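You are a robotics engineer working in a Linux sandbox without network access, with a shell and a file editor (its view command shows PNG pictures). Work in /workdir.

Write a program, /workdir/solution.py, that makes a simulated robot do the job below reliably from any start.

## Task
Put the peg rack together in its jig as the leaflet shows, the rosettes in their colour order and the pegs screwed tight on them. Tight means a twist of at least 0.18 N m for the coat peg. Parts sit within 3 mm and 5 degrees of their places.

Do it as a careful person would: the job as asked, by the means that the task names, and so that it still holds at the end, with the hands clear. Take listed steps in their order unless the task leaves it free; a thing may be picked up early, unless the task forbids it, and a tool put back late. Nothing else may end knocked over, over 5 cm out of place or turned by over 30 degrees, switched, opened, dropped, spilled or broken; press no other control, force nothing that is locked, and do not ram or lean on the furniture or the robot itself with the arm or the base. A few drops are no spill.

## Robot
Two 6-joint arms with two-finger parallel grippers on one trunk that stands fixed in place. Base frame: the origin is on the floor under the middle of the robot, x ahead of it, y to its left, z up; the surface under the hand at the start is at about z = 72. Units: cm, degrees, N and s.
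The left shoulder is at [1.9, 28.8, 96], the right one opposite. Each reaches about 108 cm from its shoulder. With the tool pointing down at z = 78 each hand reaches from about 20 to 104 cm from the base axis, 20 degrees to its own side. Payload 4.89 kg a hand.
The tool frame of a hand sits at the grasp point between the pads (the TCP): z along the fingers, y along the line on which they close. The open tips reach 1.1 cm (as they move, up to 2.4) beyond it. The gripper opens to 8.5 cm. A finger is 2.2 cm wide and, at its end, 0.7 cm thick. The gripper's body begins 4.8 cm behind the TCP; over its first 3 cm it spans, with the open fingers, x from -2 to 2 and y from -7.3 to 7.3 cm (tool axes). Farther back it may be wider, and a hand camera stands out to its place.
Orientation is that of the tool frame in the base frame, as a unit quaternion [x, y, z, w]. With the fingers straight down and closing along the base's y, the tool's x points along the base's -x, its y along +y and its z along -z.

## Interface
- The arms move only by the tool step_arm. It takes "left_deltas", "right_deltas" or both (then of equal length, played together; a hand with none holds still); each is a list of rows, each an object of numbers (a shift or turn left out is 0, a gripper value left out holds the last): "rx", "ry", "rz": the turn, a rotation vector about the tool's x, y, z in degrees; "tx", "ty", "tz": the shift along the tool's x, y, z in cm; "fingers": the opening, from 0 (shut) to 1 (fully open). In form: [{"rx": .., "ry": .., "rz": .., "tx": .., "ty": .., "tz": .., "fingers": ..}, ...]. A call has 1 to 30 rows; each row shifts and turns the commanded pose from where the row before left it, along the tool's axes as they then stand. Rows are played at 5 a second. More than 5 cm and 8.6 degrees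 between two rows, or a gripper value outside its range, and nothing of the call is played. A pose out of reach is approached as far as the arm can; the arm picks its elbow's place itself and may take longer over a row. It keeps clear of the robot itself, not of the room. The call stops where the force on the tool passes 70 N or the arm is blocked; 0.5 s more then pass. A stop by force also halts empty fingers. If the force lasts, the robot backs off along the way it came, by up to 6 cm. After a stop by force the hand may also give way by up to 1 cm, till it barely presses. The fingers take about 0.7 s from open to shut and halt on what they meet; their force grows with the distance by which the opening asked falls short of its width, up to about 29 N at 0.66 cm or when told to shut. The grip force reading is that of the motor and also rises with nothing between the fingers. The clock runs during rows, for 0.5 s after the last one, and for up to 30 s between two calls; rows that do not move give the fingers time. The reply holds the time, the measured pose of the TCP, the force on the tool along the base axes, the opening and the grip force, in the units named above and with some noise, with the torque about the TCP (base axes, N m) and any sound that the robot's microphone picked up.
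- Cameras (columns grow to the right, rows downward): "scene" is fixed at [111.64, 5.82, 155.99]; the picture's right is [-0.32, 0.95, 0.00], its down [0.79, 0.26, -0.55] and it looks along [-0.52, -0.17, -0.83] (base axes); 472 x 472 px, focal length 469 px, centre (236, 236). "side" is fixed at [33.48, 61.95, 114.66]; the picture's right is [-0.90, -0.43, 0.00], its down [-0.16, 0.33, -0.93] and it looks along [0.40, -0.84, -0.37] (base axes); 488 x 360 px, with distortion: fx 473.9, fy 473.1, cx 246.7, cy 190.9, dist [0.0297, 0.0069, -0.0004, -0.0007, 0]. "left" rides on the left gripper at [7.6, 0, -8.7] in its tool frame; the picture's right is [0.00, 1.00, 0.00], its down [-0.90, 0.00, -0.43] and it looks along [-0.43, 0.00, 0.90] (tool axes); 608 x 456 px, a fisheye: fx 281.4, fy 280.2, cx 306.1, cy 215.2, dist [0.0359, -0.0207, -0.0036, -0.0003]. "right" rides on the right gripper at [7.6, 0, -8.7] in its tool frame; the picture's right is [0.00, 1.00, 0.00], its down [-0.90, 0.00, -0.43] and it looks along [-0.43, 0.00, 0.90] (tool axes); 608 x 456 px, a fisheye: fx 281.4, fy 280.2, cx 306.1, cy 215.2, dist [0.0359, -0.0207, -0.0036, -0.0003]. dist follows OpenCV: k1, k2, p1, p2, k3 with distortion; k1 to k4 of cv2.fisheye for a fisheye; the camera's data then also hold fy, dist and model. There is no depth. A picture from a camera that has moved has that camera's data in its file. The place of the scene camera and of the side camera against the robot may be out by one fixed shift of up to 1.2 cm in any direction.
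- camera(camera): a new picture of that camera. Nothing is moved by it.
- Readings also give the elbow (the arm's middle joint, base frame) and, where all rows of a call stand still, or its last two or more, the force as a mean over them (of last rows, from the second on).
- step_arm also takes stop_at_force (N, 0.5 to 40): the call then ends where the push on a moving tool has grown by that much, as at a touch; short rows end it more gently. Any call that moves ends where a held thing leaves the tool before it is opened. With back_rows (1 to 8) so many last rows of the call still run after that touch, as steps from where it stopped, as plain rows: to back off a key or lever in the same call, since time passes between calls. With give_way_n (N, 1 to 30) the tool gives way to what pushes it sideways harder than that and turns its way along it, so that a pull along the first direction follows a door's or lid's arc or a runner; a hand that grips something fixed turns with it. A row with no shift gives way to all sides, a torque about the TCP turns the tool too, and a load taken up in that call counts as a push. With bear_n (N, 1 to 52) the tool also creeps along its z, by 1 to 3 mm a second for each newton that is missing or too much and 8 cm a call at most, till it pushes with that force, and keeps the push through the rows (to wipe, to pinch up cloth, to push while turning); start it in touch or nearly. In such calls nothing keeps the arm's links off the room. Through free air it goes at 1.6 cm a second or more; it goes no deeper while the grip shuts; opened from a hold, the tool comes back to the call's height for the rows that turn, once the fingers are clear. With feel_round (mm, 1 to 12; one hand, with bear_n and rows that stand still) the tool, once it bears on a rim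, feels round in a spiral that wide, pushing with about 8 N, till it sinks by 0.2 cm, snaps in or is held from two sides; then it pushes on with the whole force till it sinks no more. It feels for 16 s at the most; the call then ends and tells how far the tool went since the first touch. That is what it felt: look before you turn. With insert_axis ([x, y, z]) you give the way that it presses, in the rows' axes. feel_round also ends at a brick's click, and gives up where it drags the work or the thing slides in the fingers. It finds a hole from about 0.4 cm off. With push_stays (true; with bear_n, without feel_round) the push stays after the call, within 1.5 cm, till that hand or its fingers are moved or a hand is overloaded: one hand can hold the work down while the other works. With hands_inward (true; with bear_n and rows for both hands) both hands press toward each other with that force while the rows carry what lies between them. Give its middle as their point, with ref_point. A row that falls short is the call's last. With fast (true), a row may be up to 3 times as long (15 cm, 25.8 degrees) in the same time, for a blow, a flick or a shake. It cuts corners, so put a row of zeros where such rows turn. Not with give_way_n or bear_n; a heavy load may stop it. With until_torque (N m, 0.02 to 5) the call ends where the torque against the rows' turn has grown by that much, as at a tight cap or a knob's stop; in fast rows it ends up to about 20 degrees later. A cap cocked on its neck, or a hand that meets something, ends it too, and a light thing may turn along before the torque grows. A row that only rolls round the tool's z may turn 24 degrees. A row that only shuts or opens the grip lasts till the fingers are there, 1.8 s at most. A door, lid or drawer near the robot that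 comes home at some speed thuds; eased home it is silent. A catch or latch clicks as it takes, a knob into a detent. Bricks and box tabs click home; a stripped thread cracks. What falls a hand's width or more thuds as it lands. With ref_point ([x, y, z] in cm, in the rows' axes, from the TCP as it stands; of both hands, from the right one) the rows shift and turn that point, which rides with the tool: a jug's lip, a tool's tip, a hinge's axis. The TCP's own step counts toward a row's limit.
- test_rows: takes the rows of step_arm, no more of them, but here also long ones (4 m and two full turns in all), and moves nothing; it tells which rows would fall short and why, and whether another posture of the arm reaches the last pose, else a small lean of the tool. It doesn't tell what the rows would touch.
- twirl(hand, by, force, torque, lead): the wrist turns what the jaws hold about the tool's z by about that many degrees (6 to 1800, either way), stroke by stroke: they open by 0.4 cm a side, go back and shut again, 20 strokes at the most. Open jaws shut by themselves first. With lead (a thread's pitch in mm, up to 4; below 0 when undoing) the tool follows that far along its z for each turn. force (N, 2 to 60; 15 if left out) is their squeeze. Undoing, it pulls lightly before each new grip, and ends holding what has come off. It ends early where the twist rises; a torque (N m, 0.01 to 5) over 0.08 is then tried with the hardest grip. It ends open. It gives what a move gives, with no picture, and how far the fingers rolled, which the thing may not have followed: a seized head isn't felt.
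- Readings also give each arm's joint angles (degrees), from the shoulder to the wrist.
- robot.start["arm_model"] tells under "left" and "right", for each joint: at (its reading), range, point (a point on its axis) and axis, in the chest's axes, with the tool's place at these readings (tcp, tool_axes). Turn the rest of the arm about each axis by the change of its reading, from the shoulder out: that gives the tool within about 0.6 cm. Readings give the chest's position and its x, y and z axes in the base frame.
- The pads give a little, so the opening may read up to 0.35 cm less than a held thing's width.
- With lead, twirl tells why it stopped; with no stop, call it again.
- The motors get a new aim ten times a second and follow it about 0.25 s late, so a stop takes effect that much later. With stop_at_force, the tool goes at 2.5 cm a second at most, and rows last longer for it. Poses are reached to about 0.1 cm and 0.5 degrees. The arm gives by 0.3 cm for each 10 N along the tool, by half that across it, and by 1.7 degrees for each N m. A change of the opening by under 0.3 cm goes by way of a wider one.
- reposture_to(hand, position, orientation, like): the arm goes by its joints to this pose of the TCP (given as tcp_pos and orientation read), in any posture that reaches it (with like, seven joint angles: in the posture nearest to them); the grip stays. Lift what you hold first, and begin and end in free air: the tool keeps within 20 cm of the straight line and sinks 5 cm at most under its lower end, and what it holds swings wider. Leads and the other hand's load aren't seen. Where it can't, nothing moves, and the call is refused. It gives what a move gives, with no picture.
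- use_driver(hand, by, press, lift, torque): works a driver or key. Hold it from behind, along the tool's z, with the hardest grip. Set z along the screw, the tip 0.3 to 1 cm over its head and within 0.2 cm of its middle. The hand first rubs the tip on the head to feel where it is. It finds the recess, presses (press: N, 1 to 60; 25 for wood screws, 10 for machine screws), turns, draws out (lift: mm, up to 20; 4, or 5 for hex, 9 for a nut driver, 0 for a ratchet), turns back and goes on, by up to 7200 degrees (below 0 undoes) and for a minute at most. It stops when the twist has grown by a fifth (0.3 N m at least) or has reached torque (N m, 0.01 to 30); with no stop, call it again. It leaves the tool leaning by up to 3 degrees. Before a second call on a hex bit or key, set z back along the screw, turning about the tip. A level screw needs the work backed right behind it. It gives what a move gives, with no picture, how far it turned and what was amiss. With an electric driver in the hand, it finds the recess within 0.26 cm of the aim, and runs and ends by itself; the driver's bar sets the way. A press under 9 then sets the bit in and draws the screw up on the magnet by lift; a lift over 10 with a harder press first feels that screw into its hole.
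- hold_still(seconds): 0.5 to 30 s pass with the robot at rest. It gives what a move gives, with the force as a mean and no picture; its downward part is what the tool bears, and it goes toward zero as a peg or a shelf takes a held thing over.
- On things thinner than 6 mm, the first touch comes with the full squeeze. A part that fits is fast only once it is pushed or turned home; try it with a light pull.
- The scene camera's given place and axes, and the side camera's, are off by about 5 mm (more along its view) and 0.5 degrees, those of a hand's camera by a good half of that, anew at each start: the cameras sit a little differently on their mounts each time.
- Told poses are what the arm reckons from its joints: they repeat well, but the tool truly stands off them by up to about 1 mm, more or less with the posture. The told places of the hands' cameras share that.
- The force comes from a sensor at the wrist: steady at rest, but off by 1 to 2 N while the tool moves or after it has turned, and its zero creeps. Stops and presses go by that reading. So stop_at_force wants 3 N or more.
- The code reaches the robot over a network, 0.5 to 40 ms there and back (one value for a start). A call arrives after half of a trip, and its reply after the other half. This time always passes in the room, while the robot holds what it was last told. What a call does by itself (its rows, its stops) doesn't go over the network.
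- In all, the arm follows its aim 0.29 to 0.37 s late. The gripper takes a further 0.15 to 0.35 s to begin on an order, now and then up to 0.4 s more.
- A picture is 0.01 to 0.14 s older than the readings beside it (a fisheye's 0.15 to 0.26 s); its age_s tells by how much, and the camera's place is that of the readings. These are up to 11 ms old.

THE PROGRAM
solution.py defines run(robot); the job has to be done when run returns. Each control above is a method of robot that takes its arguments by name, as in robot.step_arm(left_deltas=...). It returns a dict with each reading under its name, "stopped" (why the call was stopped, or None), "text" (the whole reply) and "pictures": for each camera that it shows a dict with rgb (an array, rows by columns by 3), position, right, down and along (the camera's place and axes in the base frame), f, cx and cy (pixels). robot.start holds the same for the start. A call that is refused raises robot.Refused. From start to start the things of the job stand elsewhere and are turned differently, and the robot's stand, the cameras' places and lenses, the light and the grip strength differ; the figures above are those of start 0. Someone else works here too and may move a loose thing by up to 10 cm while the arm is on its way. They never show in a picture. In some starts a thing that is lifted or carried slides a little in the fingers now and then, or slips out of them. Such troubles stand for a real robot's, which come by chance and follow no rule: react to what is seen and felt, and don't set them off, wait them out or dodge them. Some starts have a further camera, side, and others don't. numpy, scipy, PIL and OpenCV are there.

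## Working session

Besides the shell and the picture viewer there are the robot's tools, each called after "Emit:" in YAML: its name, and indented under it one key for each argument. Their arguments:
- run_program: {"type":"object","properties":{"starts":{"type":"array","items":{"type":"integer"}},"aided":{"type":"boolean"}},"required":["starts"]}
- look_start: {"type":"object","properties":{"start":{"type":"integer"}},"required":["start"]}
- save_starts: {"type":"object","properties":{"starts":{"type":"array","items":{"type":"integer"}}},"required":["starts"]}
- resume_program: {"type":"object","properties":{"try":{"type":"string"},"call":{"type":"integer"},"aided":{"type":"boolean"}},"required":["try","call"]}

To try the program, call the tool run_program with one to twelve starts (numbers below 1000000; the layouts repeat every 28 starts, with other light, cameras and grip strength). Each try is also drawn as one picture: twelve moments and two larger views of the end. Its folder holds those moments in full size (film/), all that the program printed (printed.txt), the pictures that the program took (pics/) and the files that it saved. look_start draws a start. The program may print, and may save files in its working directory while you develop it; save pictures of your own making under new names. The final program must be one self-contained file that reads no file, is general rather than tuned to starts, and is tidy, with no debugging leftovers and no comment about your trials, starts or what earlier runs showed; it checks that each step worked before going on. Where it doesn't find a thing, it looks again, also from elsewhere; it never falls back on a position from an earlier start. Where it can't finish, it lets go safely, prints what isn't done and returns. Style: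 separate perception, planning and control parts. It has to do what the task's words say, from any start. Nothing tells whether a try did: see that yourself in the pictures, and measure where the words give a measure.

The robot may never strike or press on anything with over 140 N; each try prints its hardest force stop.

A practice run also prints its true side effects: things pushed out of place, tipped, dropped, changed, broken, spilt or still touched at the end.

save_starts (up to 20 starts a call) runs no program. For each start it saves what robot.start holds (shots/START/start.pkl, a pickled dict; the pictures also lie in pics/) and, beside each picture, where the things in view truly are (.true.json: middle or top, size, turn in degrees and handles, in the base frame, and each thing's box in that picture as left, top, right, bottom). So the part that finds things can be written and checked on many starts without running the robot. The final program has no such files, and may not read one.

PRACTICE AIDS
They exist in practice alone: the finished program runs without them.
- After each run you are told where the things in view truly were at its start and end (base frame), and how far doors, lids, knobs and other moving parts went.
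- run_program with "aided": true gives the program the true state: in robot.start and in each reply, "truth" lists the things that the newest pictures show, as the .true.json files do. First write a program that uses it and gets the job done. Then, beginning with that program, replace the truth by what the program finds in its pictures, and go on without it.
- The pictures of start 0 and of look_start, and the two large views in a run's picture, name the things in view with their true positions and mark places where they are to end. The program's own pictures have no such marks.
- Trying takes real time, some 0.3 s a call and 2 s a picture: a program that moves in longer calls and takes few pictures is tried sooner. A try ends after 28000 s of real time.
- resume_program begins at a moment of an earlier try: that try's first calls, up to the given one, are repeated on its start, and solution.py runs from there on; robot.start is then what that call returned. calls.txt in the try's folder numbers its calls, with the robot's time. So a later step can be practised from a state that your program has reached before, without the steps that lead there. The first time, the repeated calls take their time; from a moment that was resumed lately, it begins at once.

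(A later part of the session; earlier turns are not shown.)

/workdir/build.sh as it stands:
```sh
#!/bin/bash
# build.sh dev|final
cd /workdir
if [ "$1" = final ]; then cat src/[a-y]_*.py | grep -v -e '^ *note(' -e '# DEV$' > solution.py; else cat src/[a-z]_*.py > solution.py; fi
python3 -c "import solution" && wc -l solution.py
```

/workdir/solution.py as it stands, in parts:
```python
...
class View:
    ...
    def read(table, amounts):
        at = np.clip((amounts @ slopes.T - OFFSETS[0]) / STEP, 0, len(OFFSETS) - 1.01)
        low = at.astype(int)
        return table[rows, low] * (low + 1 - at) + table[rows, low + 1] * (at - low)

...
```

Emit:
run_program:
  starts: [440,445,450,451,452,453]
  aided: true

```text
start 440: the program ran to its end; ended at 1161 s after 615 calls; force stops 0; side effects: none; picture: runs/030_start440/film.png
truly, at the start (base frame, cm): red rosette middle [84.5, 19.0, 74.3], turned -90.0 degrees; yellow rosette middle [72.5, 19.0, 74.3], turned -90.0 degrees; green rosette middle [90.5, 19.0, 74.3], turned -90.0 degrees; blue rosette middle [78.5, 19.0, 74.3], turned -90.0 degrees; shelf bracket middle [71.5, 1.0, 76.5], turned -90.0 degrees; shelf bracket middle [71.5, -8.0, 76.5], turned -90.0 degrees; shelf bracket middle [71.5, -17.0, 76.5], turned -90.0 degrees; rack shelf middle [93.3, -8.0, 77.1], turned -90.0 degrees; coat peg middle [72.2, -31.6, 75.7], turned -132.0 degrees; coat peg middle [88.6, -42.8, 73.2], turned -144.0 degrees; coat peg middle [70.5, -25.5, 75.7], turned 26.0 degrees; coat peg middle [90.5, -35.0, 75.7], turned -90.0 degrees; sanding block middle [95.0, 31.5, 73.5], turned -2.0 degrees; rack jig middle [81.5, -8.0, 73.3], turned -90.0 degrees; rack back middle [83.5, -8.0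, 74.7], turned -90.0 degrees; small scrubbing brush middle [94.5, 39.3, 73.7], turned 2.0 degrees
truly, at the end (base frame, cm): red rosette middle [80.7, 5.5, 75.1], turned -92.0 degrees; yellow rosette middle [80.7, -2.5, 75.1], turned -92.0 degrees; green rosette middle [80.8, -13.4, 75.1], turned -89.0 degrees; blue rosette middle [80.7, -21.4, 75.1], turned -75.0 degrees; shelf bracket middle [84.7, -26.0, 76.9], turned 0.0 degrees; shelf bracket middle [84.7, 10.0, 76.9], turned 0.0 degrees; shelf bracket middle [84.7, -8.0, 76.9], turned 1.0 degrees; rack shelf middle [87.6, -7.9, 77.5], turned -90.0 degrees; coat peg middle [80.7, -2.5, 78.3], turned 168.0 degrees; coat peg middle [80.7, -13.5, 78.3], turned -24.0 degrees; coat peg middle [80.7, -21.5, 78.3], turned 54.0 degrees; coat peg middle [80.7, 5.5, 78.3], turned -105.0 degrees; sanding block middle [95.0, 31.5, 73.5], turned -2.0 degrees; small scrubbing brush middle [94.5, 39.3, 73.7], turned 2.0 degrees; rack back middle [83.5, -8.0, 74.7], turned -90.0 degrees; tin of wax middle [95.5, -58.0, 74.0], turned -90.0 degrees
truly, parts that move: mist button slides from 0 (shut) to 5 (open) mm: -0 at the start, -0 to -0 on the way, -0 at the end
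Trouble: the blue rosette slipped out of the fingers.
Trouble: the peg slipped out of the fingers.
A peg is screwed on with 0.28 N m.
A peg is screwed on with 0.28 N m.
A peg is screwed on with 0.28 N m.
A peg is screwed on with 0.28 N m.
Trouble: the bracket slipped out of the fingers.
Trouble: the bracket slipped out of the fingers.
Trouble: the bracket has slid too far in the fingers.
Trouble: the bracket sits badly in the fingers.
The rack is assembled.
MB 430 cpu 238 clock 1161.2 pics 179

start 445: the program ran to its end; ended at 710 s after 355 calls; force stops 0; side effects: none; picture: runs/030_start445/film.png
truly, at the start (base frame, cm): red rosette middle [69.5, 34.0, 74.3], turned -90.0 degrees; yellow rosette middle [57.5, 34.0, 74.3], turned -90.0 degrees; green rosette middle [75.5, 34.0, 74.3], turned -90.0 degrees; blue rosette middle [63.5, 34.0, 74.3], turned -90.0 degrees; shelf bracket middle [56.5, 16.0, 76.5], turned -90.0 degrees; shelf bracket middle [56.5, 7.0, 76.5], turned -90.0 degrees; shelf bracket middle [56.5, -2.0, 76.5], turned -90.0 degrees; rack shelf middle [78.3, 7.0, 77.1], turned -90.0 degrees; coat peg middle [53.4, -14.9, 75.7], turned -117.0 degrees; coat peg middle [58.9, -10.5, 75.7], turned 82.0 degrees; coat peg middle [62.7, -24.9, 75.7], turned 40.0 degrees; coat peg middle [73.1, -15.8, 75.7], turned 82.0 degrees; sanding block middle [80.0, 46.5, 73.5], turned -2.0 degrees; small scrubbing brush middle [79.5, 54.3, 73.7], turned 2.0 degrees; rack back middle [68.5, 7.0, 74.7], turned -90.0 degrees; rack jig middle [66.5, 7.0, 73.3], turned -90.0 degrees
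truly, at the end (base frame, cm): red rosette middle [65.7, 20.5, 75.1], turned -91.0 degrees; yellow rosette middle [65.8, 12.6, 75.1], turned -91.0 degrees; green rosette middle [65.7, 1.5, 75.1], turned -89.0 degrees; blue rosette middle [65.6, -6.5, 75.1], turned -49.0 degrees; shelf bracket middle [69.7, 25.0, 76.9], turned 0.0 degrees; shelf bracket middle [69.7, 7.0, 76.9], turned 0.0 degrees; shelf bracket middle [69.7, -11.0, 76.9], turned 0.0 degrees; rack shelf middle [72.7, 7.1, 77.5], turned -90.0 degrees; coat peg middle [65.7, 1.5, 78.3], turned -131.0 degrees; coat peg middle [65.7, 20.5, 78.3], turned 101.0 degrees; coat peg middle [65.7, -6.5, 78.3], turned 23.0 degrees; coat peg middle [65.7, 12.5, 78.3], turned 67.0 degrees; sanding block middle [80.0, 46.5, 73.5], turned -2.0 degrees; small scrubbing brush middle [79.5, 54.3, 73.7], turned 2.0 degrees; tin of wax middle [80.5, -43.0, 74.0], turned -90.0 degrees; rack back middle [68.5, 7.0, 74.7], turned -90.0 degrees
Trouble: the blue rosette slipped out of the fingers.
Trouble: the peg slipped out of the fingers.
A peg is screwed on with 0.28 N m.
A peg is screwed on with 0.28 N m.
A peg is screwed on with 0.28 N m.
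A peg is screwed on with 0.28 N m.
Trouble: the bracket slipped out of the fingers.
The rack is assembled.
MB 296 cpu 82 clock 710.4 pics 83

start 450: the program ran to its end; ended at 1041 s after 518 calls; force stops 0; side effects: none; picture: runs/030_start450/film.png
truly, at the start (base frame, cm): red rosette middle [79.5, 29.0, 74.3], turned -90.0 degrees; yellow rosette middle [67.5, 29.0, 74.3], turned -90.0 degrees; green rosette middle [85.5, 29.0, 74.3], turned -90.0 degrees; blue rosette middle [73.5, 29.0, 74.3], turned -90.0 degrees; shelf bracket middle [66.5, 11.0, 76.5], turned -90.0 degrees; shelf bracket middle [66.5, 2.0, 76.5], turned -90.0 degrees; shelf bracket middle [66.5, -7.0, 76.5], turned -90.0 degrees; rack shelf middle [88.3, 2.0, 77.1], turned -90.0 degrees; coat peg middle [88.2, -28.7, 75.7], turned 81.0 degrees; coat peg middle [71.4, -27.6, 75.7], turned -56.0 degrees; coat peg middle [62.1, -26.8, 74.8], turned -109.0 degrees; coat peg middle [84.5, -39.1, 74.8], turned 42.0 degrees; sanding block middle [90.0, 41.5, 73.5], turned -2.0 degrees; small scrubbing brush middle [89.5, 49.3, 73.7], turned 2.0 degrees; rack jig middle [76.5, 2.0, 73.3], turned -90.0 degrees; rack back middle [78.5, 2.0, 74.7], turned -90.0 degrees
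truly, at the end (base frame, cm): red rosette middle [75.7, 15.5, 75.1], turned -90.0 degrees; yellow rosette middle [75.7, 7.4, 75.1], turned -76.0 degrees; green rosette middle [75.7, -3.5, 75.1], turned -93.0 degrees; blue rosette middle [75.8, -11.5, 75.1], turned -99.0 degrees; shelf bracket middle [79.7, -16.0, 76.9], turned 0.0 degrees; shelf bracket middle [79.7, 2.0, 76.9], turned 0.0 degrees; shelf bracket middle [79.6, 20.0, 76.9], turned 0.0 degrees; rack shelf middle [82.7, 2.0, 77.5], turned -90.0 degrees; coat peg middle [75.7, -3.5, 78.3], turned 65.0 degrees; coat peg middle [75.7, 7.5, 78.3], turned -74.0 degrees; coat peg middle [75.7, 15.5, 78.3], turned -124.0 degrees; coat peg middle [75.7, -11.5, 78.3], turned 26.0 degrees; sanding block middle [90.0, 41.5, 73.5], turned -2.0 degrees; small scrubbing brush middle [89.5, 49.3, 73.7], turned 2.0 degrees; tin of wax middle [90.5, -48.0, 74.0], turned -90.0 degrees; rack back middle [78.5, 2.0, 74.7], turned -90.0 degrees
truly, parts that move: mist button slides from 0 (shut) to 5 (open) mm: -0 at the start, -0 to -0 on the way, -0 at the end
Trouble: the blue rosette slipped out of the fingers.
Trouble: the peg slipped out of the fingers.
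A peg is screwed on with 0.26 N m.
A peg is screwed on with 0.28 N m.
A peg is screwed on with 0.28 N m.
A peg is screwed on with 0.28 N m.
Trouble: the bracket slipped out of the fingers.
Trouble: the bracket slipped out of the fingers.
Trouble: the bracket has slid too far in the fingers.
Trouble: the fingers did not close on the bracket.
The rack is assembled.
MB 390 cpu 168 clock 1040.7 pics 140

start 451: the program ran to its end; ended at 965 s after 481 calls; force stops 0; side effects: none; picture: runs/030_start451/film.png
truly, at the start (base frame, cm): red rosette middle [84.5, 29.0, 74.3], turned -90.0 degrees; yellow rosette middle [72.5, 29.0, 74.3], turned -90.0 degrees; green rosette middle [90.5, 29.0, 74.3], turned -90.0 degrees; blue rosette middle [78.5, 29.0, 74.3], turned -90.0 degrees; shelf bracket middle [71.5, 11.0, 76.5], turned -90.0 degrees; shelf bracket middle [71.5, 2.0, 76.5], turned -90.0 degrees; shelf bracket middle [71.5, -7.0, 76.5], turned -90.0 degrees; rack shelf middle [93.3, 2.0, 77.1], turned -90.0 degrees; coat peg middle [73.8, -18.3, 75.7], turned 55.0 degrees; coat peg middle [84.4, -30.9, 74.8], turned -131.0 degrees; coat peg middle [90.6, -26.9, 75.7], turned 60.0 degrees; coat peg middle [91.1, -36.0, 74.8], turned 67.0 degrees; sanding block middle [95.0, 41.5, 73.5], turned -2.0 degrees; small scrubbing brush middle [94.5, 49.3, 73.7], turned 2.0 degrees; sponge middle [94.5, 57.2, 73.6]
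truly, at the end (base frame, cm): red rosette middle [80.6, 15.5, 75.1], turned -90.0 degrees; yellow rosette middle [80.7, 7.5, 75.1], turned -91.0 degrees; green rosette middle [80.7, -3.5, 75.1], turned -91.0 degrees; blue rosette middle [80.7, -11.4, 75.1], turned -90.0 degrees; shelf bracket middle [84.6, 20.0, 76.9], turned 0.0 degrees; shelf bracket middle [84.6, 2.0, 76.9], turned 0.0 degrees; shelf bracket middle [84.7, -16.0, 76.9], turned 0.0 degrees; rack shelf middle [87.7, 2.0, 77.5], turned -90.0 degrees; coat peg middle [80.7, -11.5, 78.3], turned -103.0 degrees; coat peg middle [80.7, 15.5, 78.3], turned -145.0 degrees; coat peg middle [80.7, 7.5, 78.3], turned 45.0 degrees; coat peg middle [80.7, -3.5, 78.3], turned 47.0 degrees; sanding block middle [95.0, 41.5, 73.5], turned -2.0 degrees; small scrubbing brush middle [94.5, 49.3, 73.7], turned 2.0 degrees; tin of wax middle [95.5, -48.0, 74.0], turned -90.0 degrees; rack back middle [83.5, 2.0, 74.7], turned -90.0 degrees
Trouble: the blue rosette slipped out of the fingers.
Trouble: the peg slipped out of the fingers.
A peg is screwed on with 0.28 N m.
A peg is screwed on with 0.28 N m.
A peg is screwed on with 0.28 N m.
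A peg is screwed on with 0.28 N m.
Trouble: the bracket slipped out of the fingers.
Trouble: the bracket slipped out of the fingers.
The rack is assembled.
MB 288 cpu 141 clock 965.4 pics 114

start 452: the program ran to its end; ended at 840 s after 441 calls; force stops 0; side effects: none; picture: runs/030_start452/film.png
truly, at the start (base frame, cm): red rosette middle [79.5, 29.0, 74.3], turned -90.0 degrees; yellow rosette middle [67.5, 29.0, 74.3], turned -90.0 degrees; green rosette middle [85.5, 29.0, 74.3], turned -90.0 degrees; blue rosette middle [73.5, 29.0, 74.3], turned -90.0 degrees; shelf bracket middle [66.5, 11.0, 76.5], turned -90.0 degrees; shelf bracket middle [66.5, 2.0, 76.5], turned -90.0 degrees; shelf bracket middle [66.5, -7.0, 76.5], turned -90.0 degrees; rack shelf middle [88.3, 2.0, 77.1], turned -90.0 degrees; coat peg middle [63.5, -20.7, 75.7], turned -72.0 degrees; coat peg middle [74.8, -21.2, 75.7], turned -153.0 degrees; coat peg middle [84.4, -24.8, 75.7], turned 16.0 degrees; coat peg middle [88.8, -34.6, 74.8], turned 70.0 degrees; rack back middle [78.5, 2.0, 74.7], turned -90.0 degrees; rack jig middle [76.5, 2.0, 73.3], turned -90.0 degrees; tin of wax middle [90.5, -48.0, 74.0], turned -90.0 degrees
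truly, at the end (base frame, cm): red rosette middle [75.7, 15.5, 75.1], turned -93.0 degrees; yellow rosette middle [75.8, 7.4, 75.1], turned -91.0 degrees; green rosette middle [75.7, -3.5, 75.1], turned -89.0 degrees; blue rosette middle [75.7, -11.5, 75.1], turned -90.0 degrees; shelf bracket middle [79.7, 19.9, 76.9], turned 0.0 degrees; shelf bracket middle [79.7, -16.1, 76.9], turned 0.0 degrees; shelf bracket middle [79.7, 1.9, 76.9], turned 0.0 degrees; rack shelf middle [82.7, 1.9, 77.5], turned -90.0 degrees; coat peg middle [75.7, 15.4, 78.3], turned -86.0 degrees; coat peg middle [75.7, 7.4, 78.3], turned -169.0 degrees; coat peg middle [75.7, -3.6, 78.3], turned -2.0 degrees; coat peg middle [75.7, -11.6, 78.3], turned 48.0 degrees; sanding block middle [90.0, 41.5, 73.5], turned -2.0 degrees; small scrubbing brush middle [89.5, 49.3, 73.7], turned 2.0 degrees; tin of wax middle [90.5, -48.0, 74.0], turned -90.0 degrees; rack jig middle [76.5, 2.0, 73.3], turned -90.0 degrees
truly, parts that move: mist button slides from 0 (shut) to 5 (open) mm: -0 at the start, -0 to -0 on the way, -0 at the end
Trouble: the blue rosette slipped out of the fingers.
Trouble: the peg slipped out of the fingers.
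A peg is screwed on with 0.26 N m.
A peg is screwed on with 0.28 N m.
A peg is screwed on with 0.26 N m.
A peg is screwed on with 0.28 N m.
Trouble: the bracket slipped out of the fingers.
Trouble: the bracket slipped out of the fingers.
The rack is assembled.
MB 286 cpu 103 clock 839.9 pics 104

start 453: the program ran to its end; ended at 982 s after 491 calls; force stops 0; side effects: none; picture: runs/030_start453/film.png
truly, at the start (base frame, cm): red rosette middle [74.5, 24.0, 74.3], turned -90.0 degrees; yellow rosette middle [62.5, 24.0, 74.3], turned -90.0 degrees; green rosette middle [80.5, 24.0, 74.3], turned -90.0 degrees; blue rosette middle [68.5, 24.0, 74.3], turned -90.0 degrees; shelf bracket middle [61.5, 6.0, 76.5], turned -90.0 degrees; shelf bracket middle [61.5, -3.0, 76.5], turned -90.0 degrees; shelf bracket middle [61.5, -12.0, 76.5], turned -90.0 degrees; rack shelf middle [83.3, -3.0, 77.1], turned -90.0 degrees; coat peg middle [59.7, -36.3, 74.8], turned -43.0 degrees; coat peg middle [67.0, -37.0, 73.5], turned 4.0 degrees; coat peg middle [80.6, -28.6, 75.7], turned 87.0 degrees; coat peg middle [79.6, -34.2, 75.7], turned 108.0 degrees; rack back middle [73.5, -3.0, 74.7], turned -90.0 degrees; rack jig middle [71.5, -3.0, 73.3], turned -90.0 degrees; sanding block middle [85.0, 36.5, 73.5], turned -2.0 degrees; small scrubbing brush middle [84.5, 44.3, 73.7], turned 2.0 degrees
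truly, at the end (base frame, cm): red rosette middle [70.7, 10.3, 75.1], turned -91.0 degrees; yellow rosette middle [70.7, 2.4, 75.1], turned -91.0 degrees; green rosette middle [70.7, -8.6, 75.1], turned -90.0 degrees; blue rosette middle [70.6, -16.5, 75.1], turned -90.0 degrees; shelf bracket middle [74.5, -21.1, 76.9], turned 0.0 degrees; shelf bracket middle [74.7, 14.9, 76.9], turned 0.0 degrees; shelf bracket middle [74.6, -3.1, 76.9], turned 0.0 degrees; rack shelf middle [77.6, -3.1, 77.5], turned -90.0 degrees; coat peg middle [70.6, -8.6, 78.3], turned -57.0 degrees; coat peg middle [70.6, -16.6, 78.3], turned -77.0 degrees; coat peg middle [70.7, 10.4, 78.3], turned 58.0 degrees; coat peg middle [70.7, 2.4, 78.3], turned 92.0 degrees; sanding block middle [85.0, 36.5, 73.5], turned -2.0 degrees; small scrubbing brush middle [84.5, 44.3, 73.7], turned 2.0 degrees; tin of wax middle [85.5, -53.0, 74.0], turned -90.0 degrees; rack back middle [73.4, -3.1, 74.7], turned -90.0 degrees
truly, parts that move: mist button slides from 0 (shut) to 5 (open) mm: -0 at the start, -0 to -0 on the way, -0 at the end
Trouble: the blue rosette slipped out of the fingers.
Trouble: the peg slipped out of the fingers.
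A peg is screwed on with 0.28 N m.
A peg is screwed on with 0.26 N m.
A peg is screwed on with 0.26 N m.
Trouble: the peg slipped out of the fingers.
A peg is screwed on with 0.28 N m.
Trouble: the bracket slipped out of the fingers.
Trouble: the bracket slipped out of the fingers.
Trouble: the shelf slipped out of the fingers.
The rack is assembled.
MB 313 cpu 136 clock 981.7 pics 124
```

```bash
cd /workdir && ./build.sh final && wc -l solution.py && awk 'length>100' solution.py | wc -l && grep -nE "note\(|DEV|open\(|truth|drop_hook|imwrite|pickle" solution.py; cp -r src tmp/src_v030 && cp solution.py tmp/solution_v030.py; python -m pyflakes solution.py 2>&1 | head; python -c "import ast;ast.parse(open('solution.py').read());print('ok')"
```

```text
1958 solution.py
1958 solution.py
0
python3.13: No module named pyflakes
ok
```

```bash
cd /workdir && sed -n 1,520p solution.py
```

```text
"""Assembles the peg rack: rosettes, pegs, brackets and shelf, in the leaflet's order.

The file has five parts: geometry, perception, planning, control and the job itself.
Lengths are in cm, angles in degrees, and a pose is a 4 x 4 matrix in the base frame.
"""
import itertools
from contextlib import suppress
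from dataclasses import dataclass, field
from functools import cached_property, lru_cache

import cv2
import numpy as np
from scipy.ndimage import gaussian_filter1d, uniform_filter1d
from scipy.spatial.transform import Rotation


class Trouble(Exception):
    """A step did not work out; the message says how."""


# ======================================================================================
# Geometry: poses, and the shapes of the kit, the jig and the hand
# ======================================================================================

X, Y, Z = np.eye(3)


def shift(x=0.0, y=0.0, z=0.0):
    pose = np.eye(4)
    pose[:3, 3] = x, y, z
    return pose


def turn(axis, degrees=1.0):
    pose = np.eye(4)
    pose[:3, :3] = cv2.Rodrigues(np.asarray(axis, float) * np.radians(degrees))[0]
    return pose


def pose_of(position, axes):
    """The pose at this position whose x, y and z axes are given."""
    return shift(*position) @ turn(Rotation.from_matrix(np.transpose(axes)).as_rotvec(degrees=True))


def inverse(pose):
    return np.linalg.inv(pose)


def apply(pose, points):
    return np.asarray(points, float) @ pose[:3, :3].T + pose[:3, 3]


def attitude(pose):
    """The pose's turn without its shift."""
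    return shift(*-pose[:3, 3]) @ pose


def turn_vector(pose):
    return Rotation.from_matrix(pose[:3, :3]).as_rotvec(degrees=True)


def angle_of(pose):
    return float(np.linalg.norm(turn_vector(pose)))


def nudge(six):
    """The pose that a shift and a turn vector make."""
    return shift(*six[:3]) @ turn(six[3:])


def unit(vectors):
    return vectors / (np.linalg.norm(vectors, axis=-1, keepdims=True) + 1e-12)


def distance(a, b):
    return float(np.linalg.norm(a[:3, 3] - b[:3, 3]))


def angle_between(a, b):
    return float(np.degrees(np.arctan2(np.linalg.norm(np.cross(a, b)), np.dot(a, b))))


def swing(a, b):
    """The turn vector of the shortest turn from direction a to direction b."""
    return unit(np.cross(a, b)) * angle_between(a, b)


def tilt_of(pose):
    return angle_between(pose[:3, 2], Z)


def wrapped(degrees):
    return (degrees + 180.0) % 360.0 - 180.0


@dataclass
class Solid:
    """A box about the origin of `pose`, its upright edges rounded with radius `rounding`."""
    pose: np.ndarray
    half: np.ndarray
    rounding: float = 0.0

    def moved(self, pose):
        return Solid(pose @ self.pose, self.half, self.rounding)

    def local(self, points):
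        return (points - self.pose[:3, 3]) @ self.pose[:3, :3]

    def gap(self, points):
        """How far the points lie outside; below zero inside."""
        over = np.abs(self.local(points)) - self.half
        flat = over[..., :2] + self.rounding
        side = (np.linalg.norm(np.maximum(flat, 0), axis=-1) + np.minimum(flat.max(-1), 0)
                - self.rounding)
        top = over[..., 2]
        return (np.hypot(np.maximum(side, 0), np.maximum(top, 0))
                + np.minimum(np.maximum(side, top), 0))

    def hides(self, eye, points):
        """Whether the solid stands between the eye and each point."""
        start = self.local(eye)
        way = self.local(points) - start + 1e-9
        low, high = (-self.half - start) / way, (self.half - start) / way
        enters, leaves = np.minimum(low, high).max(-1), np.maximum(low, high).min(-1)
        short_of_point = (1 - enters) * np.linalg.norm(way, axis=-1)
        return (enters < leaves) & (leaves > 0) & (short_of_point > 0.3)

    def skin(self, spacing):
        """Points all over the surface."""
        ticks = [np.linspace(-h, h, int(np.ceil(2 * h / spacing)) + 1) for h in self.half]
        points = lattice(*ticks).reshape(-1, 3)
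        points = points[(np.abs(points) > self.half - 1e-6).any(1)]
        inner = self.half[:2] - self.rounding
        core = np.clip(points[:, :2], -inner, inner)
        rest = points[:, :2] - core
        points[:, :2] = core + unit(rest) * np.minimum(np.hypot(*rest.T), self.rounding)[:, None]
        return apply(self.pose, points)


def lattice(*ticks):
    return np.stack(np.meshgrid(*ticks, indexing="ij"), -1).astype(float)


def box(x0, x1, y0, y1, z0, z1):
    low, high = np.array([x0, y0, z0]), np.array([x1, y1, z1])
    return Solid(shift(*(low + high) / 2), np.abs(high - low) / 2)


def drum(radius, z0, z1, x=0.0, y=0.0):
    return Solid(shift(x, y, (z0 + z1) / 2), np.array([radius, radius, abs(z1 - z0) / 2]), radius)


def moved(solids, pose):
    return [solid.moved(pose) for solid in solids]


def turned(*profile):
    """The corners of a convex turned piece with these (height, radius) rings."""
    angles = np.linspace(0, 2 * np.pi, 32, endpoint=False)
    return np.array([(r * np.cos(a), r * np.sin(a), h) for h, r in profile for a in angles])


def corners(x0, x1, y0, y1, z0, z1):
    return lattice((x0, x1), (y0, y1), (z0, z1)).reshape(-1, 3)


def attitudes(axis, tilts, yaw_step):
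    return [turn(Z, yaw) @ turn(axis, tilt) for tilt in tilts for yaw in range(0, 360, yaw_step)]


def flipped(x, z, angle):
    """Turns a flat part over about the line through this point, at this angle from upright."""
    hinge = shift(x, 0, z) @ turn(Y, angle)
    return hinge @ turn(Z, 180) @ inverse(hinge)


@dataclass(eq=False)
class Shape:
    """A kind of thing, standing upright on its origin."""
    name: str
    pieces: list  # convex sets of corners, which make its outline
    solids: list  # its bulk
    core: list = ()  # balls (x, y, z, radius) inside it
    attitudes: list = ()  # the ways in which it may be found standing or lying
    round: bool = False
    drop: float = 0.0  # from how high it may be let go

    @cached_property
    def height(self):
        return max(piece[:, 2].max() for piece in self.pieces)

    @cached_property
    def skin(self):
        return np.concatenate([solid.skin(0.8) for solid in self.solids])

    def middle(self, pose):
        return apply(pose, (0, 0, self.height / 2))


PLY, TAB = 0.45, 1.4  # half the thickness of the plywood, and the depth of its tabs
HEAD, SHANK = 2.8, 1.75  # the widths of a peg
SHELF_BOXES = [(-PLY, PLY, -19.5, 19.5, TAB, 8.4), (-PLY, PLY, 6.4, 12.4, 0, TAB),
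               (-PLY, PLY, -12.4, -6.4, 0, TAB)]
BRACKET_TAB = (-1.3, 1.3, -PLY, PLY, 0, TAB)
BRACKET_FACE = ((-2.4, TAB), (2.4, TAB), (2.4, 7.2), (1.15, 7.2), (-2.4, 2.85))
# A bracket looks much the same when it is turned over about a line that halves one of its corners.
LEGS_SWAPPED = flipped(2.4, TAB, -45)
LOOKALIKES = (LEGS_SWAPPED, flipped(2.4, 8.73, 19.6), flipped(-3.58, TAB, 64.6))
SHEET, SHEET_LEAN, SHEET_FOOT = (0, 0.3, -21, 21, 0, 29.7), 22, 0.73
SHEET_ROSETTES = np.array([(0, 8.05, 20.1), (0, 6.4, 19.7), (0, 4.2, 19.15), (0, 2.55, 18.7)])

ROSETTE = Shape(
    "rosette", [turned((0, 1.8), (0.8, 1.8))], [drum(1.8, 0, 0.8)],
    core=[(*point, 0.4) for point in turned((0.4, 1.25))[::4]],
    attitudes=[shift()] + attitudes(X, (20, 45, 80), 30), round=True, drop=0.5)
PEG = Shape(
    "peg", [turned((0, 0.9), (3.4, 0.82)), turned((3.4, 0.82), (4.1, 1.4), (5.2, 1.4), (5.6, 1.2))],
    [drum(0.9, 0, 3.7), drum(1.4, 3.7, 5.6)],
    core=[(0, 0, z, 0.85) for z in (0.85, 1.5, 2.2, 2.9, 3.6, 4.75)]
    + [(*point, 0.6) for point in turned((4.6, 0.8))[::4]],
    attitudes=[shift(), turn(X, 180)] + attitudes(X, (65, 83, 97, 115), 20), round=True)
BRACKET = Shape(
    "bracket", [corners(*BRACKET_TAB),
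                np.array([(x, y, z) for x, z in BRACKET_FACE for y in (-PLY, PLY)])],
    [box(*BRACKET_TAB), box(-2.4, 2.4, -PLY, PLY, TAB, 3.8), box(-1.4, 2.4, -PLY, PLY, 3.8, 5.5),
     box(0.1, 2.4, -PLY, PLY, 5.5, 7.2)],
    core=[(x, 0, z, PLY) for z, xs in ((PLY, (-0.8, 0.8)), (2.4, (-1.9, -0.6, 0.7, 1.9)),
                                       (3.5, (-1.3, 0.3, 1.9)), (4.6, (-0.4, 0.8, 1.9)),
                                       (5.7, (0.6, 1.9)), (6.7, (1.7,))) for x in xs],
    attitudes=attitudes(X, (0, 60, 90, -60, -90), 15) + attitudes(Y, (90, -40, -129), 15)
    + [flat @ turn(Z, prop) for flat in attitudes(X, (90, -90), 15) for prop in (28, -28)],
    drop=0.6)
SHELF = Shape("shelf", [corners(*b) for b in SHELF_BOXES], [box(*b) for b in SHELF_BOXES],
              core=[(0, y, z, PLY) for y in (-11.9, -6.9, 6.9, 11.9) for z in (PLY, 2, 4)])
LEAFLET = Shape("leaflet", [corners(*SHEET)], [box(0, 3, -21.3, 21.3, -0.8, 30)])

# The rack's frame lies in the middle of the back's upper face: x toward the shelf, z up.
TABLE_GUESS = 72.0
TABLE_Z, PLATE_Z = -2.7, -1.8
BACK = (-6.0, 6.0, -20.0, 20.0)
PLATE = (-15.5, 11.5, -32.0, 32.0)
STUD_X, STUD_YS, STUD_TOP = -2.8, (13.5, 5.5, -5.5, -13.5), 1.8
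BRACKET_X, BRACKET_YS = 1.25, (18.0, 0.0, -18.0)
SHELF_X = 4.2
BRACKET_GROOVE_X, SHELF_GROOVE_X = -12.0, 9.8
STAND_XS = (-11, -5, 1, 7)
JIG = ([box(-60, 60, -90, 90, TABLE_Z - 4, TABLE_Z), box(*PLATE, TABLE_Z, PLATE_Z),
        box(*BACK, PLATE_Z, 0), box(-3.8, 3.8, -21.3, 21.3, PLATE_Z, -0.6)]
       + [box(-7.3, 7.3, 14 * side, 20 * side, PLATE_Z, -0.6) for side in (1, -1)]
       + [box(x + 0.5 * side, x + 1.1 * side, -13, 13, PLATE_Z, -0.1)
          for x in (BRACKET_GROOVE_X, SHELF_GROOVE_X) for side in (1, -1)]
       + [drum(1.3, PLATE_Z, PLATE_Z + 1, x, 27) for x in STAND_XS])
PINS = ([drum(0.3, 0, STUD_TOP, STUD_X, y) for y in STUD_YS]
        + [drum(0.25, PLATE_Z, PLATE_Z + 1.1, x, -27) for x in STAND_XS])

DOWN = turn(Y, 180)
FULL_OPENING = 8.5
FINGER_ROOM = 1.8  # how much wider than a part the fingers open to go round it
HALF_FINGER = 1.1
HAND_CAMERA = (7.6, 0, -8.7)


def tip_reach(opening):
    """How far the fingertips reach beyond the TCP."""
    return float(np.interp(opening, (0, 3.6, 5.0, 7.0, 8.5), (2.38, 2.3, 2.1, 1.65, 1.1)))


def hand_solids(opening):
    """The hand in the tool frame, in order: two fingers, their links, body, camera and wrist."""
    pad, tip = opening / 2, tip_reach(opening)
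    fingers = [box(-HALF_FINGER, HALF_FINGER, s * pad, s * (pad + 0.8), tip - 3.9, tip)
               for s in (1, -1)]
    knuckles = [box(-2, 2, s * (pad + 0.1), s * (pad + 3.1), tip - 7, tip - 3.9) for s in (1, -1)]
    return fingers + knuckles + [box(-2, 2, -6.6, 6.6, -9, -4.8), drum(3.8, -14, -7.5),
                                 box(-5.5, -3, -2, 2, -12.5, -8.5), box(3, 9.8, -2.2, 2.2, -13, -8),
                                 drum(5, -29, -14)]


# ======================================================================================
# Perception: pictures, and fitting outlines to the edges in them
# ======================================================================================

def sample(image, pixels):
    """The image's values at these pixels, given as (..., 2)."""
    flat = np.clip(pixels, -9, 9999).astype(np.float32).reshape(-1, 2)
    padded = np.resize(flat, (-(-len(flat) // 1024), 1024, 2))
    values = cv2.remap(image, padded, None, cv2.INTER_LINEAR, borderMode=cv2.BORDER_REPLICATE)
    values = values.reshape(-1, *image.shape[2:])[:len(flat)]
    return values.reshape(*pixels.shape[:-1], *image.shape[2:])


def ramp(values, zero, one):
    return np.clip((values - zero) / (one - zero), 0, 1)


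def blur(image, width):
    return cv2.GaussianBlur(np.float32(image), (0, 0), width)


class View:
    """A picture with its lens, its camera's pose, and the solids known to be in front of it."""

    def __init__(self, picture):
        self.lens = picture
        self.rgb = np.asarray(picture["rgb"], np.uint8)
        self.pose = pose_of(picture["position"], [picture[k] for k in ("right", "down", "along")])
        self.blockers = []
        self.wood = np.zeros(3, np.float32)
        self._likeness = {}

    def project(self, points):
        x, y, z = np.moveaxis((points - self.pose[:3, 3]) @ self.pose[:3, :3], -1, 0)
        lens, aside = self.lens, np.hypot(x, y) + 1e-9
        angle = np.minimum(np.arctan2(aside, z), 1.4)
        if lens.get("model") == "fisheye":
            radius = angle * np.polyval([*lens["dist"][::-1], 1], angle ** 2)
        else:
            k1, k2 = lens.get("dist", (0, 0))[:2]
            radius = np.tan(angle) * np.polyval([k2, k1, 1], np.minimum(np.tan(angle), 1) ** 2)
        return np.stack([lens["cx"] + lens["f"] * x * radius / aside,
                         lens["cy"] + lens.get("fy", lens["f"]) * y * radius / aside], -1)

    def shows(self, points, solids=()):
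        """Whether each point is in the picture with nothing known in front of it."""
        eye, pixels = self.pose[:3, 3], self.project(points)
        seen = ((pixels > 4) & (pixels < np.array(self.rgb.shape[1::-1]) - 5)).all(-1)
        seen &= unit(points - eye) @ self.pose[:3, 2] > np.cos(1.03)
        for solid in (*self.blockers, *solids):
            seen[seen] = ~solid.hides(eye, points[seen])
        return seen

    @cached_property
    def tones(self):
        """Per pixel, as logarithms: brightness, redness and yellowness."""
        r, g, b = np.moveaxis(np.log(blur(self.rgb, 0.7) + 6), -1, 0)
        return np.dstack([(r + g) / 2, r - g, g - b - 1.05 * (r - g)])

    @cached_property
    def edges(self):
        """Per pixel, the products xx, xy and yy of the gradients, about one on a clear edge."""
        r, g, b = np.moveaxis(blur(self.rgb, 0.8) + 30, -1, 0)
        levels = np.dstack([(r + g) / 2, np.log(r / g), np.log(g / b)])
        gx, gy = (cv2.Scharr(levels, -1, *order, scale=1 / 32) for order in ((1, 0), (0, 1)))
        for gradient in (gx, gy):
            gradient[..., 0] /= blur(levels[..., 0], 4)
        products = np.dstack([(gx * gx).sum(2), (gx * gy).sum(2), (gy * gy).sum(2)])
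        strength = np.sqrt(products[..., 0] + products[..., 2])
        strongest = blur(cv2.dilate(strength, np.ones((7, 7))), 1)
        return products / (strongest[..., None] + 0.015) ** 2

    def likeness(self, colour):
        """Per pixel, from 0 to 1, how well it has this colour, judged against the jig's wood."""
        if colour not in self._likeness:
            self._likeness = dict(list(self._likeness.items())[-1:])
            self._likeness[colour] = COLOURS[colour](*np.moveaxis(self.tones - self.wood, -1, 0))
        return self._likeness[colour]


COLOURS = {
    "wood": lambda light, red, yellow: ramp(yellow + red + 0.11 * light, -0.14, -0.07),
    "dark": lambda light, red, yellow: ramp(yellow + red + 0.11 * light, -0.07, -0.14),
    "paper": lambda light, red, yellow: ramp(light, -1.0, -0.5) * ramp(yellow + red, 0, -0.08),
    "peg": lambda light, red, yellow: (ramp(yellow + 0.33 * red + 0.04 * light, 0.025, 0.06)
                                       * ramp(yellow - 0.2 * red, 0.2, 0.12) * ramp(red, 0.5, 0.4)),
    "ply": lambda light, red, yellow: (ramp(yellow + 0.04 * light, 0.03, 0.07)
                                       * ramp(yellow - 0.7 * red, 0.3, 0.22)),
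    "yellow": lambda light, red, yellow: ramp(yellow, 0.2, 0.35) * ramp(red, -0.3, -0.15),
    "red": lambda light, red, yellow: ramp(red, 0.2, 0.4) * ramp(yellow, -0.2, -0.4),
    "green": lambda light, red, yellow: ramp(red, -0.2, -0.35) * ramp(yellow, 0.25, 0.45),
    "blue": lambda light, red, yellow: ramp(yellow + red, -0.25, -0.4) * ramp(red, -0.1, -0.2),
}

STEP = 0.5
OFFSETS = np.arange(-48, 48 + STEP, STEP)  # pixels across an outline at which edges are sought


def along_loop(loop, spacing):
    """Evenly spaced points round a closed line, and its direction at each."""
    steps = np.roll(loop, -1, 0) - loop
    lengths = np.linalg.norm(steps, axis=1)
    ends = np.cumsum(lengths)
    marks = np.arange(spacing / 2, ends[-1], spacing)
    side = np.searchsorted(ends, marks)
    tangents = unit(steps[side])
    return loop[side] + tangents * (marks - ends[side] + lengths[side])[:, None], tangents


def rim(rectangle, z, spacing):
    x0, x1, y0, y1 = rectangle
    return along_loop(np.array([(x0, y0, z), (x1, y0, z), (x1, y1, z), (x0, y1, z)]), spacing)


def outline(shape, pose, eye):
    """Points round the shape's outline as the eye sees it, anticlockwise, and their tangents."""
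    ahead = unit(pose[:3, 3] - eye)
    across = turn(swing(-Z, ahead))[:3, :2]

    def flatten(points):
        return (points - eye) @ across / ((points - eye) @ ahead)[:, None]

    pieces = [apply(pose, piece) for piece in shape.pieces]
    loops = [p[cv2.convexHull(np.float32(1000 * flatten(p)), returnPoints=False)[:, 0]]
             for p in pieces]
    spacing = sum(np.linalg.norm(loop - np.roll(loop, 1, 0), axis=1).sum() for loop in loops) / 120
    found = []
    for loop in loops:
        points, tangents = along_loop(loop, spacing)
        beside = flatten(points + 0.06 * unit(np.cross(points - eye, tangents)))
        free = np.ones(len(points), bool)
        for other in (flatten(other) for other in loops if other is not loop):
            side, toward = np.roll(other, -1, 0) - other, beside[:, None] - other
            free &= (side[:, 0] * toward[..., 1] < side[:, 1] * toward[..., 0]).any(1)
        found.append(np.hstack([points, tangents])[free])
    return np.hsplit(np.concatenate(found), 2)


def probe(view, points, tangents, colour, motions):
    """Looks across an outline for the edge of something of this colour.

    Returns how many pixels each of the small motions shifts each point outward, and per point
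    and offset the support for such an edge.
    """
    pixels = view.project(points)
    tx, ty = unit(view.project(points + 0.02 * tangents) - pixels).T
    outward = np.stack([-ty, tx], -1)
    slopes = [((view.project(apply(m, points)) - pixels) * outward).sum(1) for m in motions]
    track = pixels[:, None] + OFFSETS[:, None] * outward[:, None]
    xx, xy, yy = sample(view.edges, track).T
    crossing = np.abs(xx * ty * ty - 2 * xy * tx * ty + yy * tx * tx)
    strength = np.maximum(np.sqrt(crossing) - np.sqrt(np.abs(xx + yy - crossing)), 0).T
    like = uniform_filter1d(sample(view.likeness(colour), track), 5)
    inside, outside = np.roll(like, 5, 1), np.roll(like, -5, 1)
    return np.stack(slopes, 1), strength * (0.15 + 0.85 * inside) * (1 - 0.4 * outside)


def best_match(slopes, support, weight):
    """The likeliest amounts of the motions, in standard deviations, and each point's support."""
    rows, count = np.arange(len(support)), slopes.shape[1]

    def read(table, amounts):
        at = np.clip((amounts @ slopes.T - OFFSETS[0]) / STEP, 0, len(OFFSETS) - 1.01)
        low = at.astype(int)
        return table[rows, low] * (low + 1 - at) + table[rows, low + 1] * (at - low)

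    def best(table, amounts, keep):
        merit = weight * read(table, amounts).sum(1) - 0.5 * (amounts ** 2).sum(1)
        return amounts[np.argsort(-merit)[:keep]]

    def widened(width, order=0):
        gain = np.hypot(1, width) / STEP ** order
        return gain * gaussian_filter1d(support, width / STEP, order=order, mode="constant")

    width = np.clip(np.median(np.linalg.norm(slopes, axis=1)) / 4, 1, 4)
    amounts = best(widened(width), np.random.default_rng(0).normal(size=(1000, count)), 10)
    amounts = np.vstack([amounts, np.zeros(count)])
    for width in np.geomspace(width, 0.7, 4):
        level, pull = widened(width), widened(width, 1)
        for _ in range(4):
            grip = weight * read(level, amounts) / (width ** 2 + 0.5)
            stiffness = (slopes.T * grip[:, None]) @ slopes + np.eye(count)
            force = weight * read(pull, amounts) @ slopes - amounts
            amounts = amounts + np.linalg.solve(stiffness, force[..., None])[..., 0]
    amounts = best(support, amounts, 1)
    return amounts[0], read(support, amounts)[0]


def fit_outline(shape, colour, pose, views, solids, spread, frame=None):
    """Moves the shape onto its edges; returns its pose and how well the pictures support it.

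    `spread` holds the likely shifts and turns along the axes of `frame`, which by default are
    the base's axes through the shape's middle. The support is None where too little is in view.
    """
    frame = shift(*shape.middle(pose)) if frame is None else frame
    freedoms = np.diag(spread)[np.nonzero(spread)]
    for steps in (freedoms, freedoms / 3):
        motions = [frame @ nudge(step / 100) @ inverse(frame) for step in steps]
        probes = []
        for view in views:
            points, tangents = outline(shape, pose, view.pose[:3, 3])
            seen = view.shows(points, solids)
            if seen.sum() >= 25:
                probes.append(probe(view, points[seen], tangents[seen], colour, motions))
        if not probes:
            return pose, None
        slopes, support = map(np.vstack, zip(*probes))
        amounts, found = best_match(100 * slopes, support, 1.0)
        pose = frame @ nudge(amounts @ steps) @ inverse(frame) @ pose
    return pose, float(found.sum() / (len(found) + 10 * len(probes)))


# ======================================================================================
# Perception: the jig, the parts and the leaflet
# ======================================================================================

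# The least support at which a thing counts as found.
CLEARLY_SEEN = {ROSETTE: 0.38, PEG: 0.25, BRACKET: 0.29, SHELF: 0.24, LEAFLET: 0.16}
FAINTLY_SEEN = 0.18  # enough to confirm a part where it is expected
BARELY_SEEN = 0.11  # what a part in deep shadow still has


@dataclass(eq=False)
class Part:
    shape: Shape
    colour: str
    pose: np.ndarray = None  # None while its place is unknown
    fitted: bool = False
    last_seen: np.ndarray = None
    doubted: bool = False

    def __str__(self):
        return f"{self.colour} rosette" if self.shape is ROSETTE else self.shape.name

    @property
    def middle(self):
        return self.shape.middle(self.pose)

    def lose(self):
        self.last_seen, self.pose, self.fitted = self.middle, None, False

    def confirm(self, support):
```

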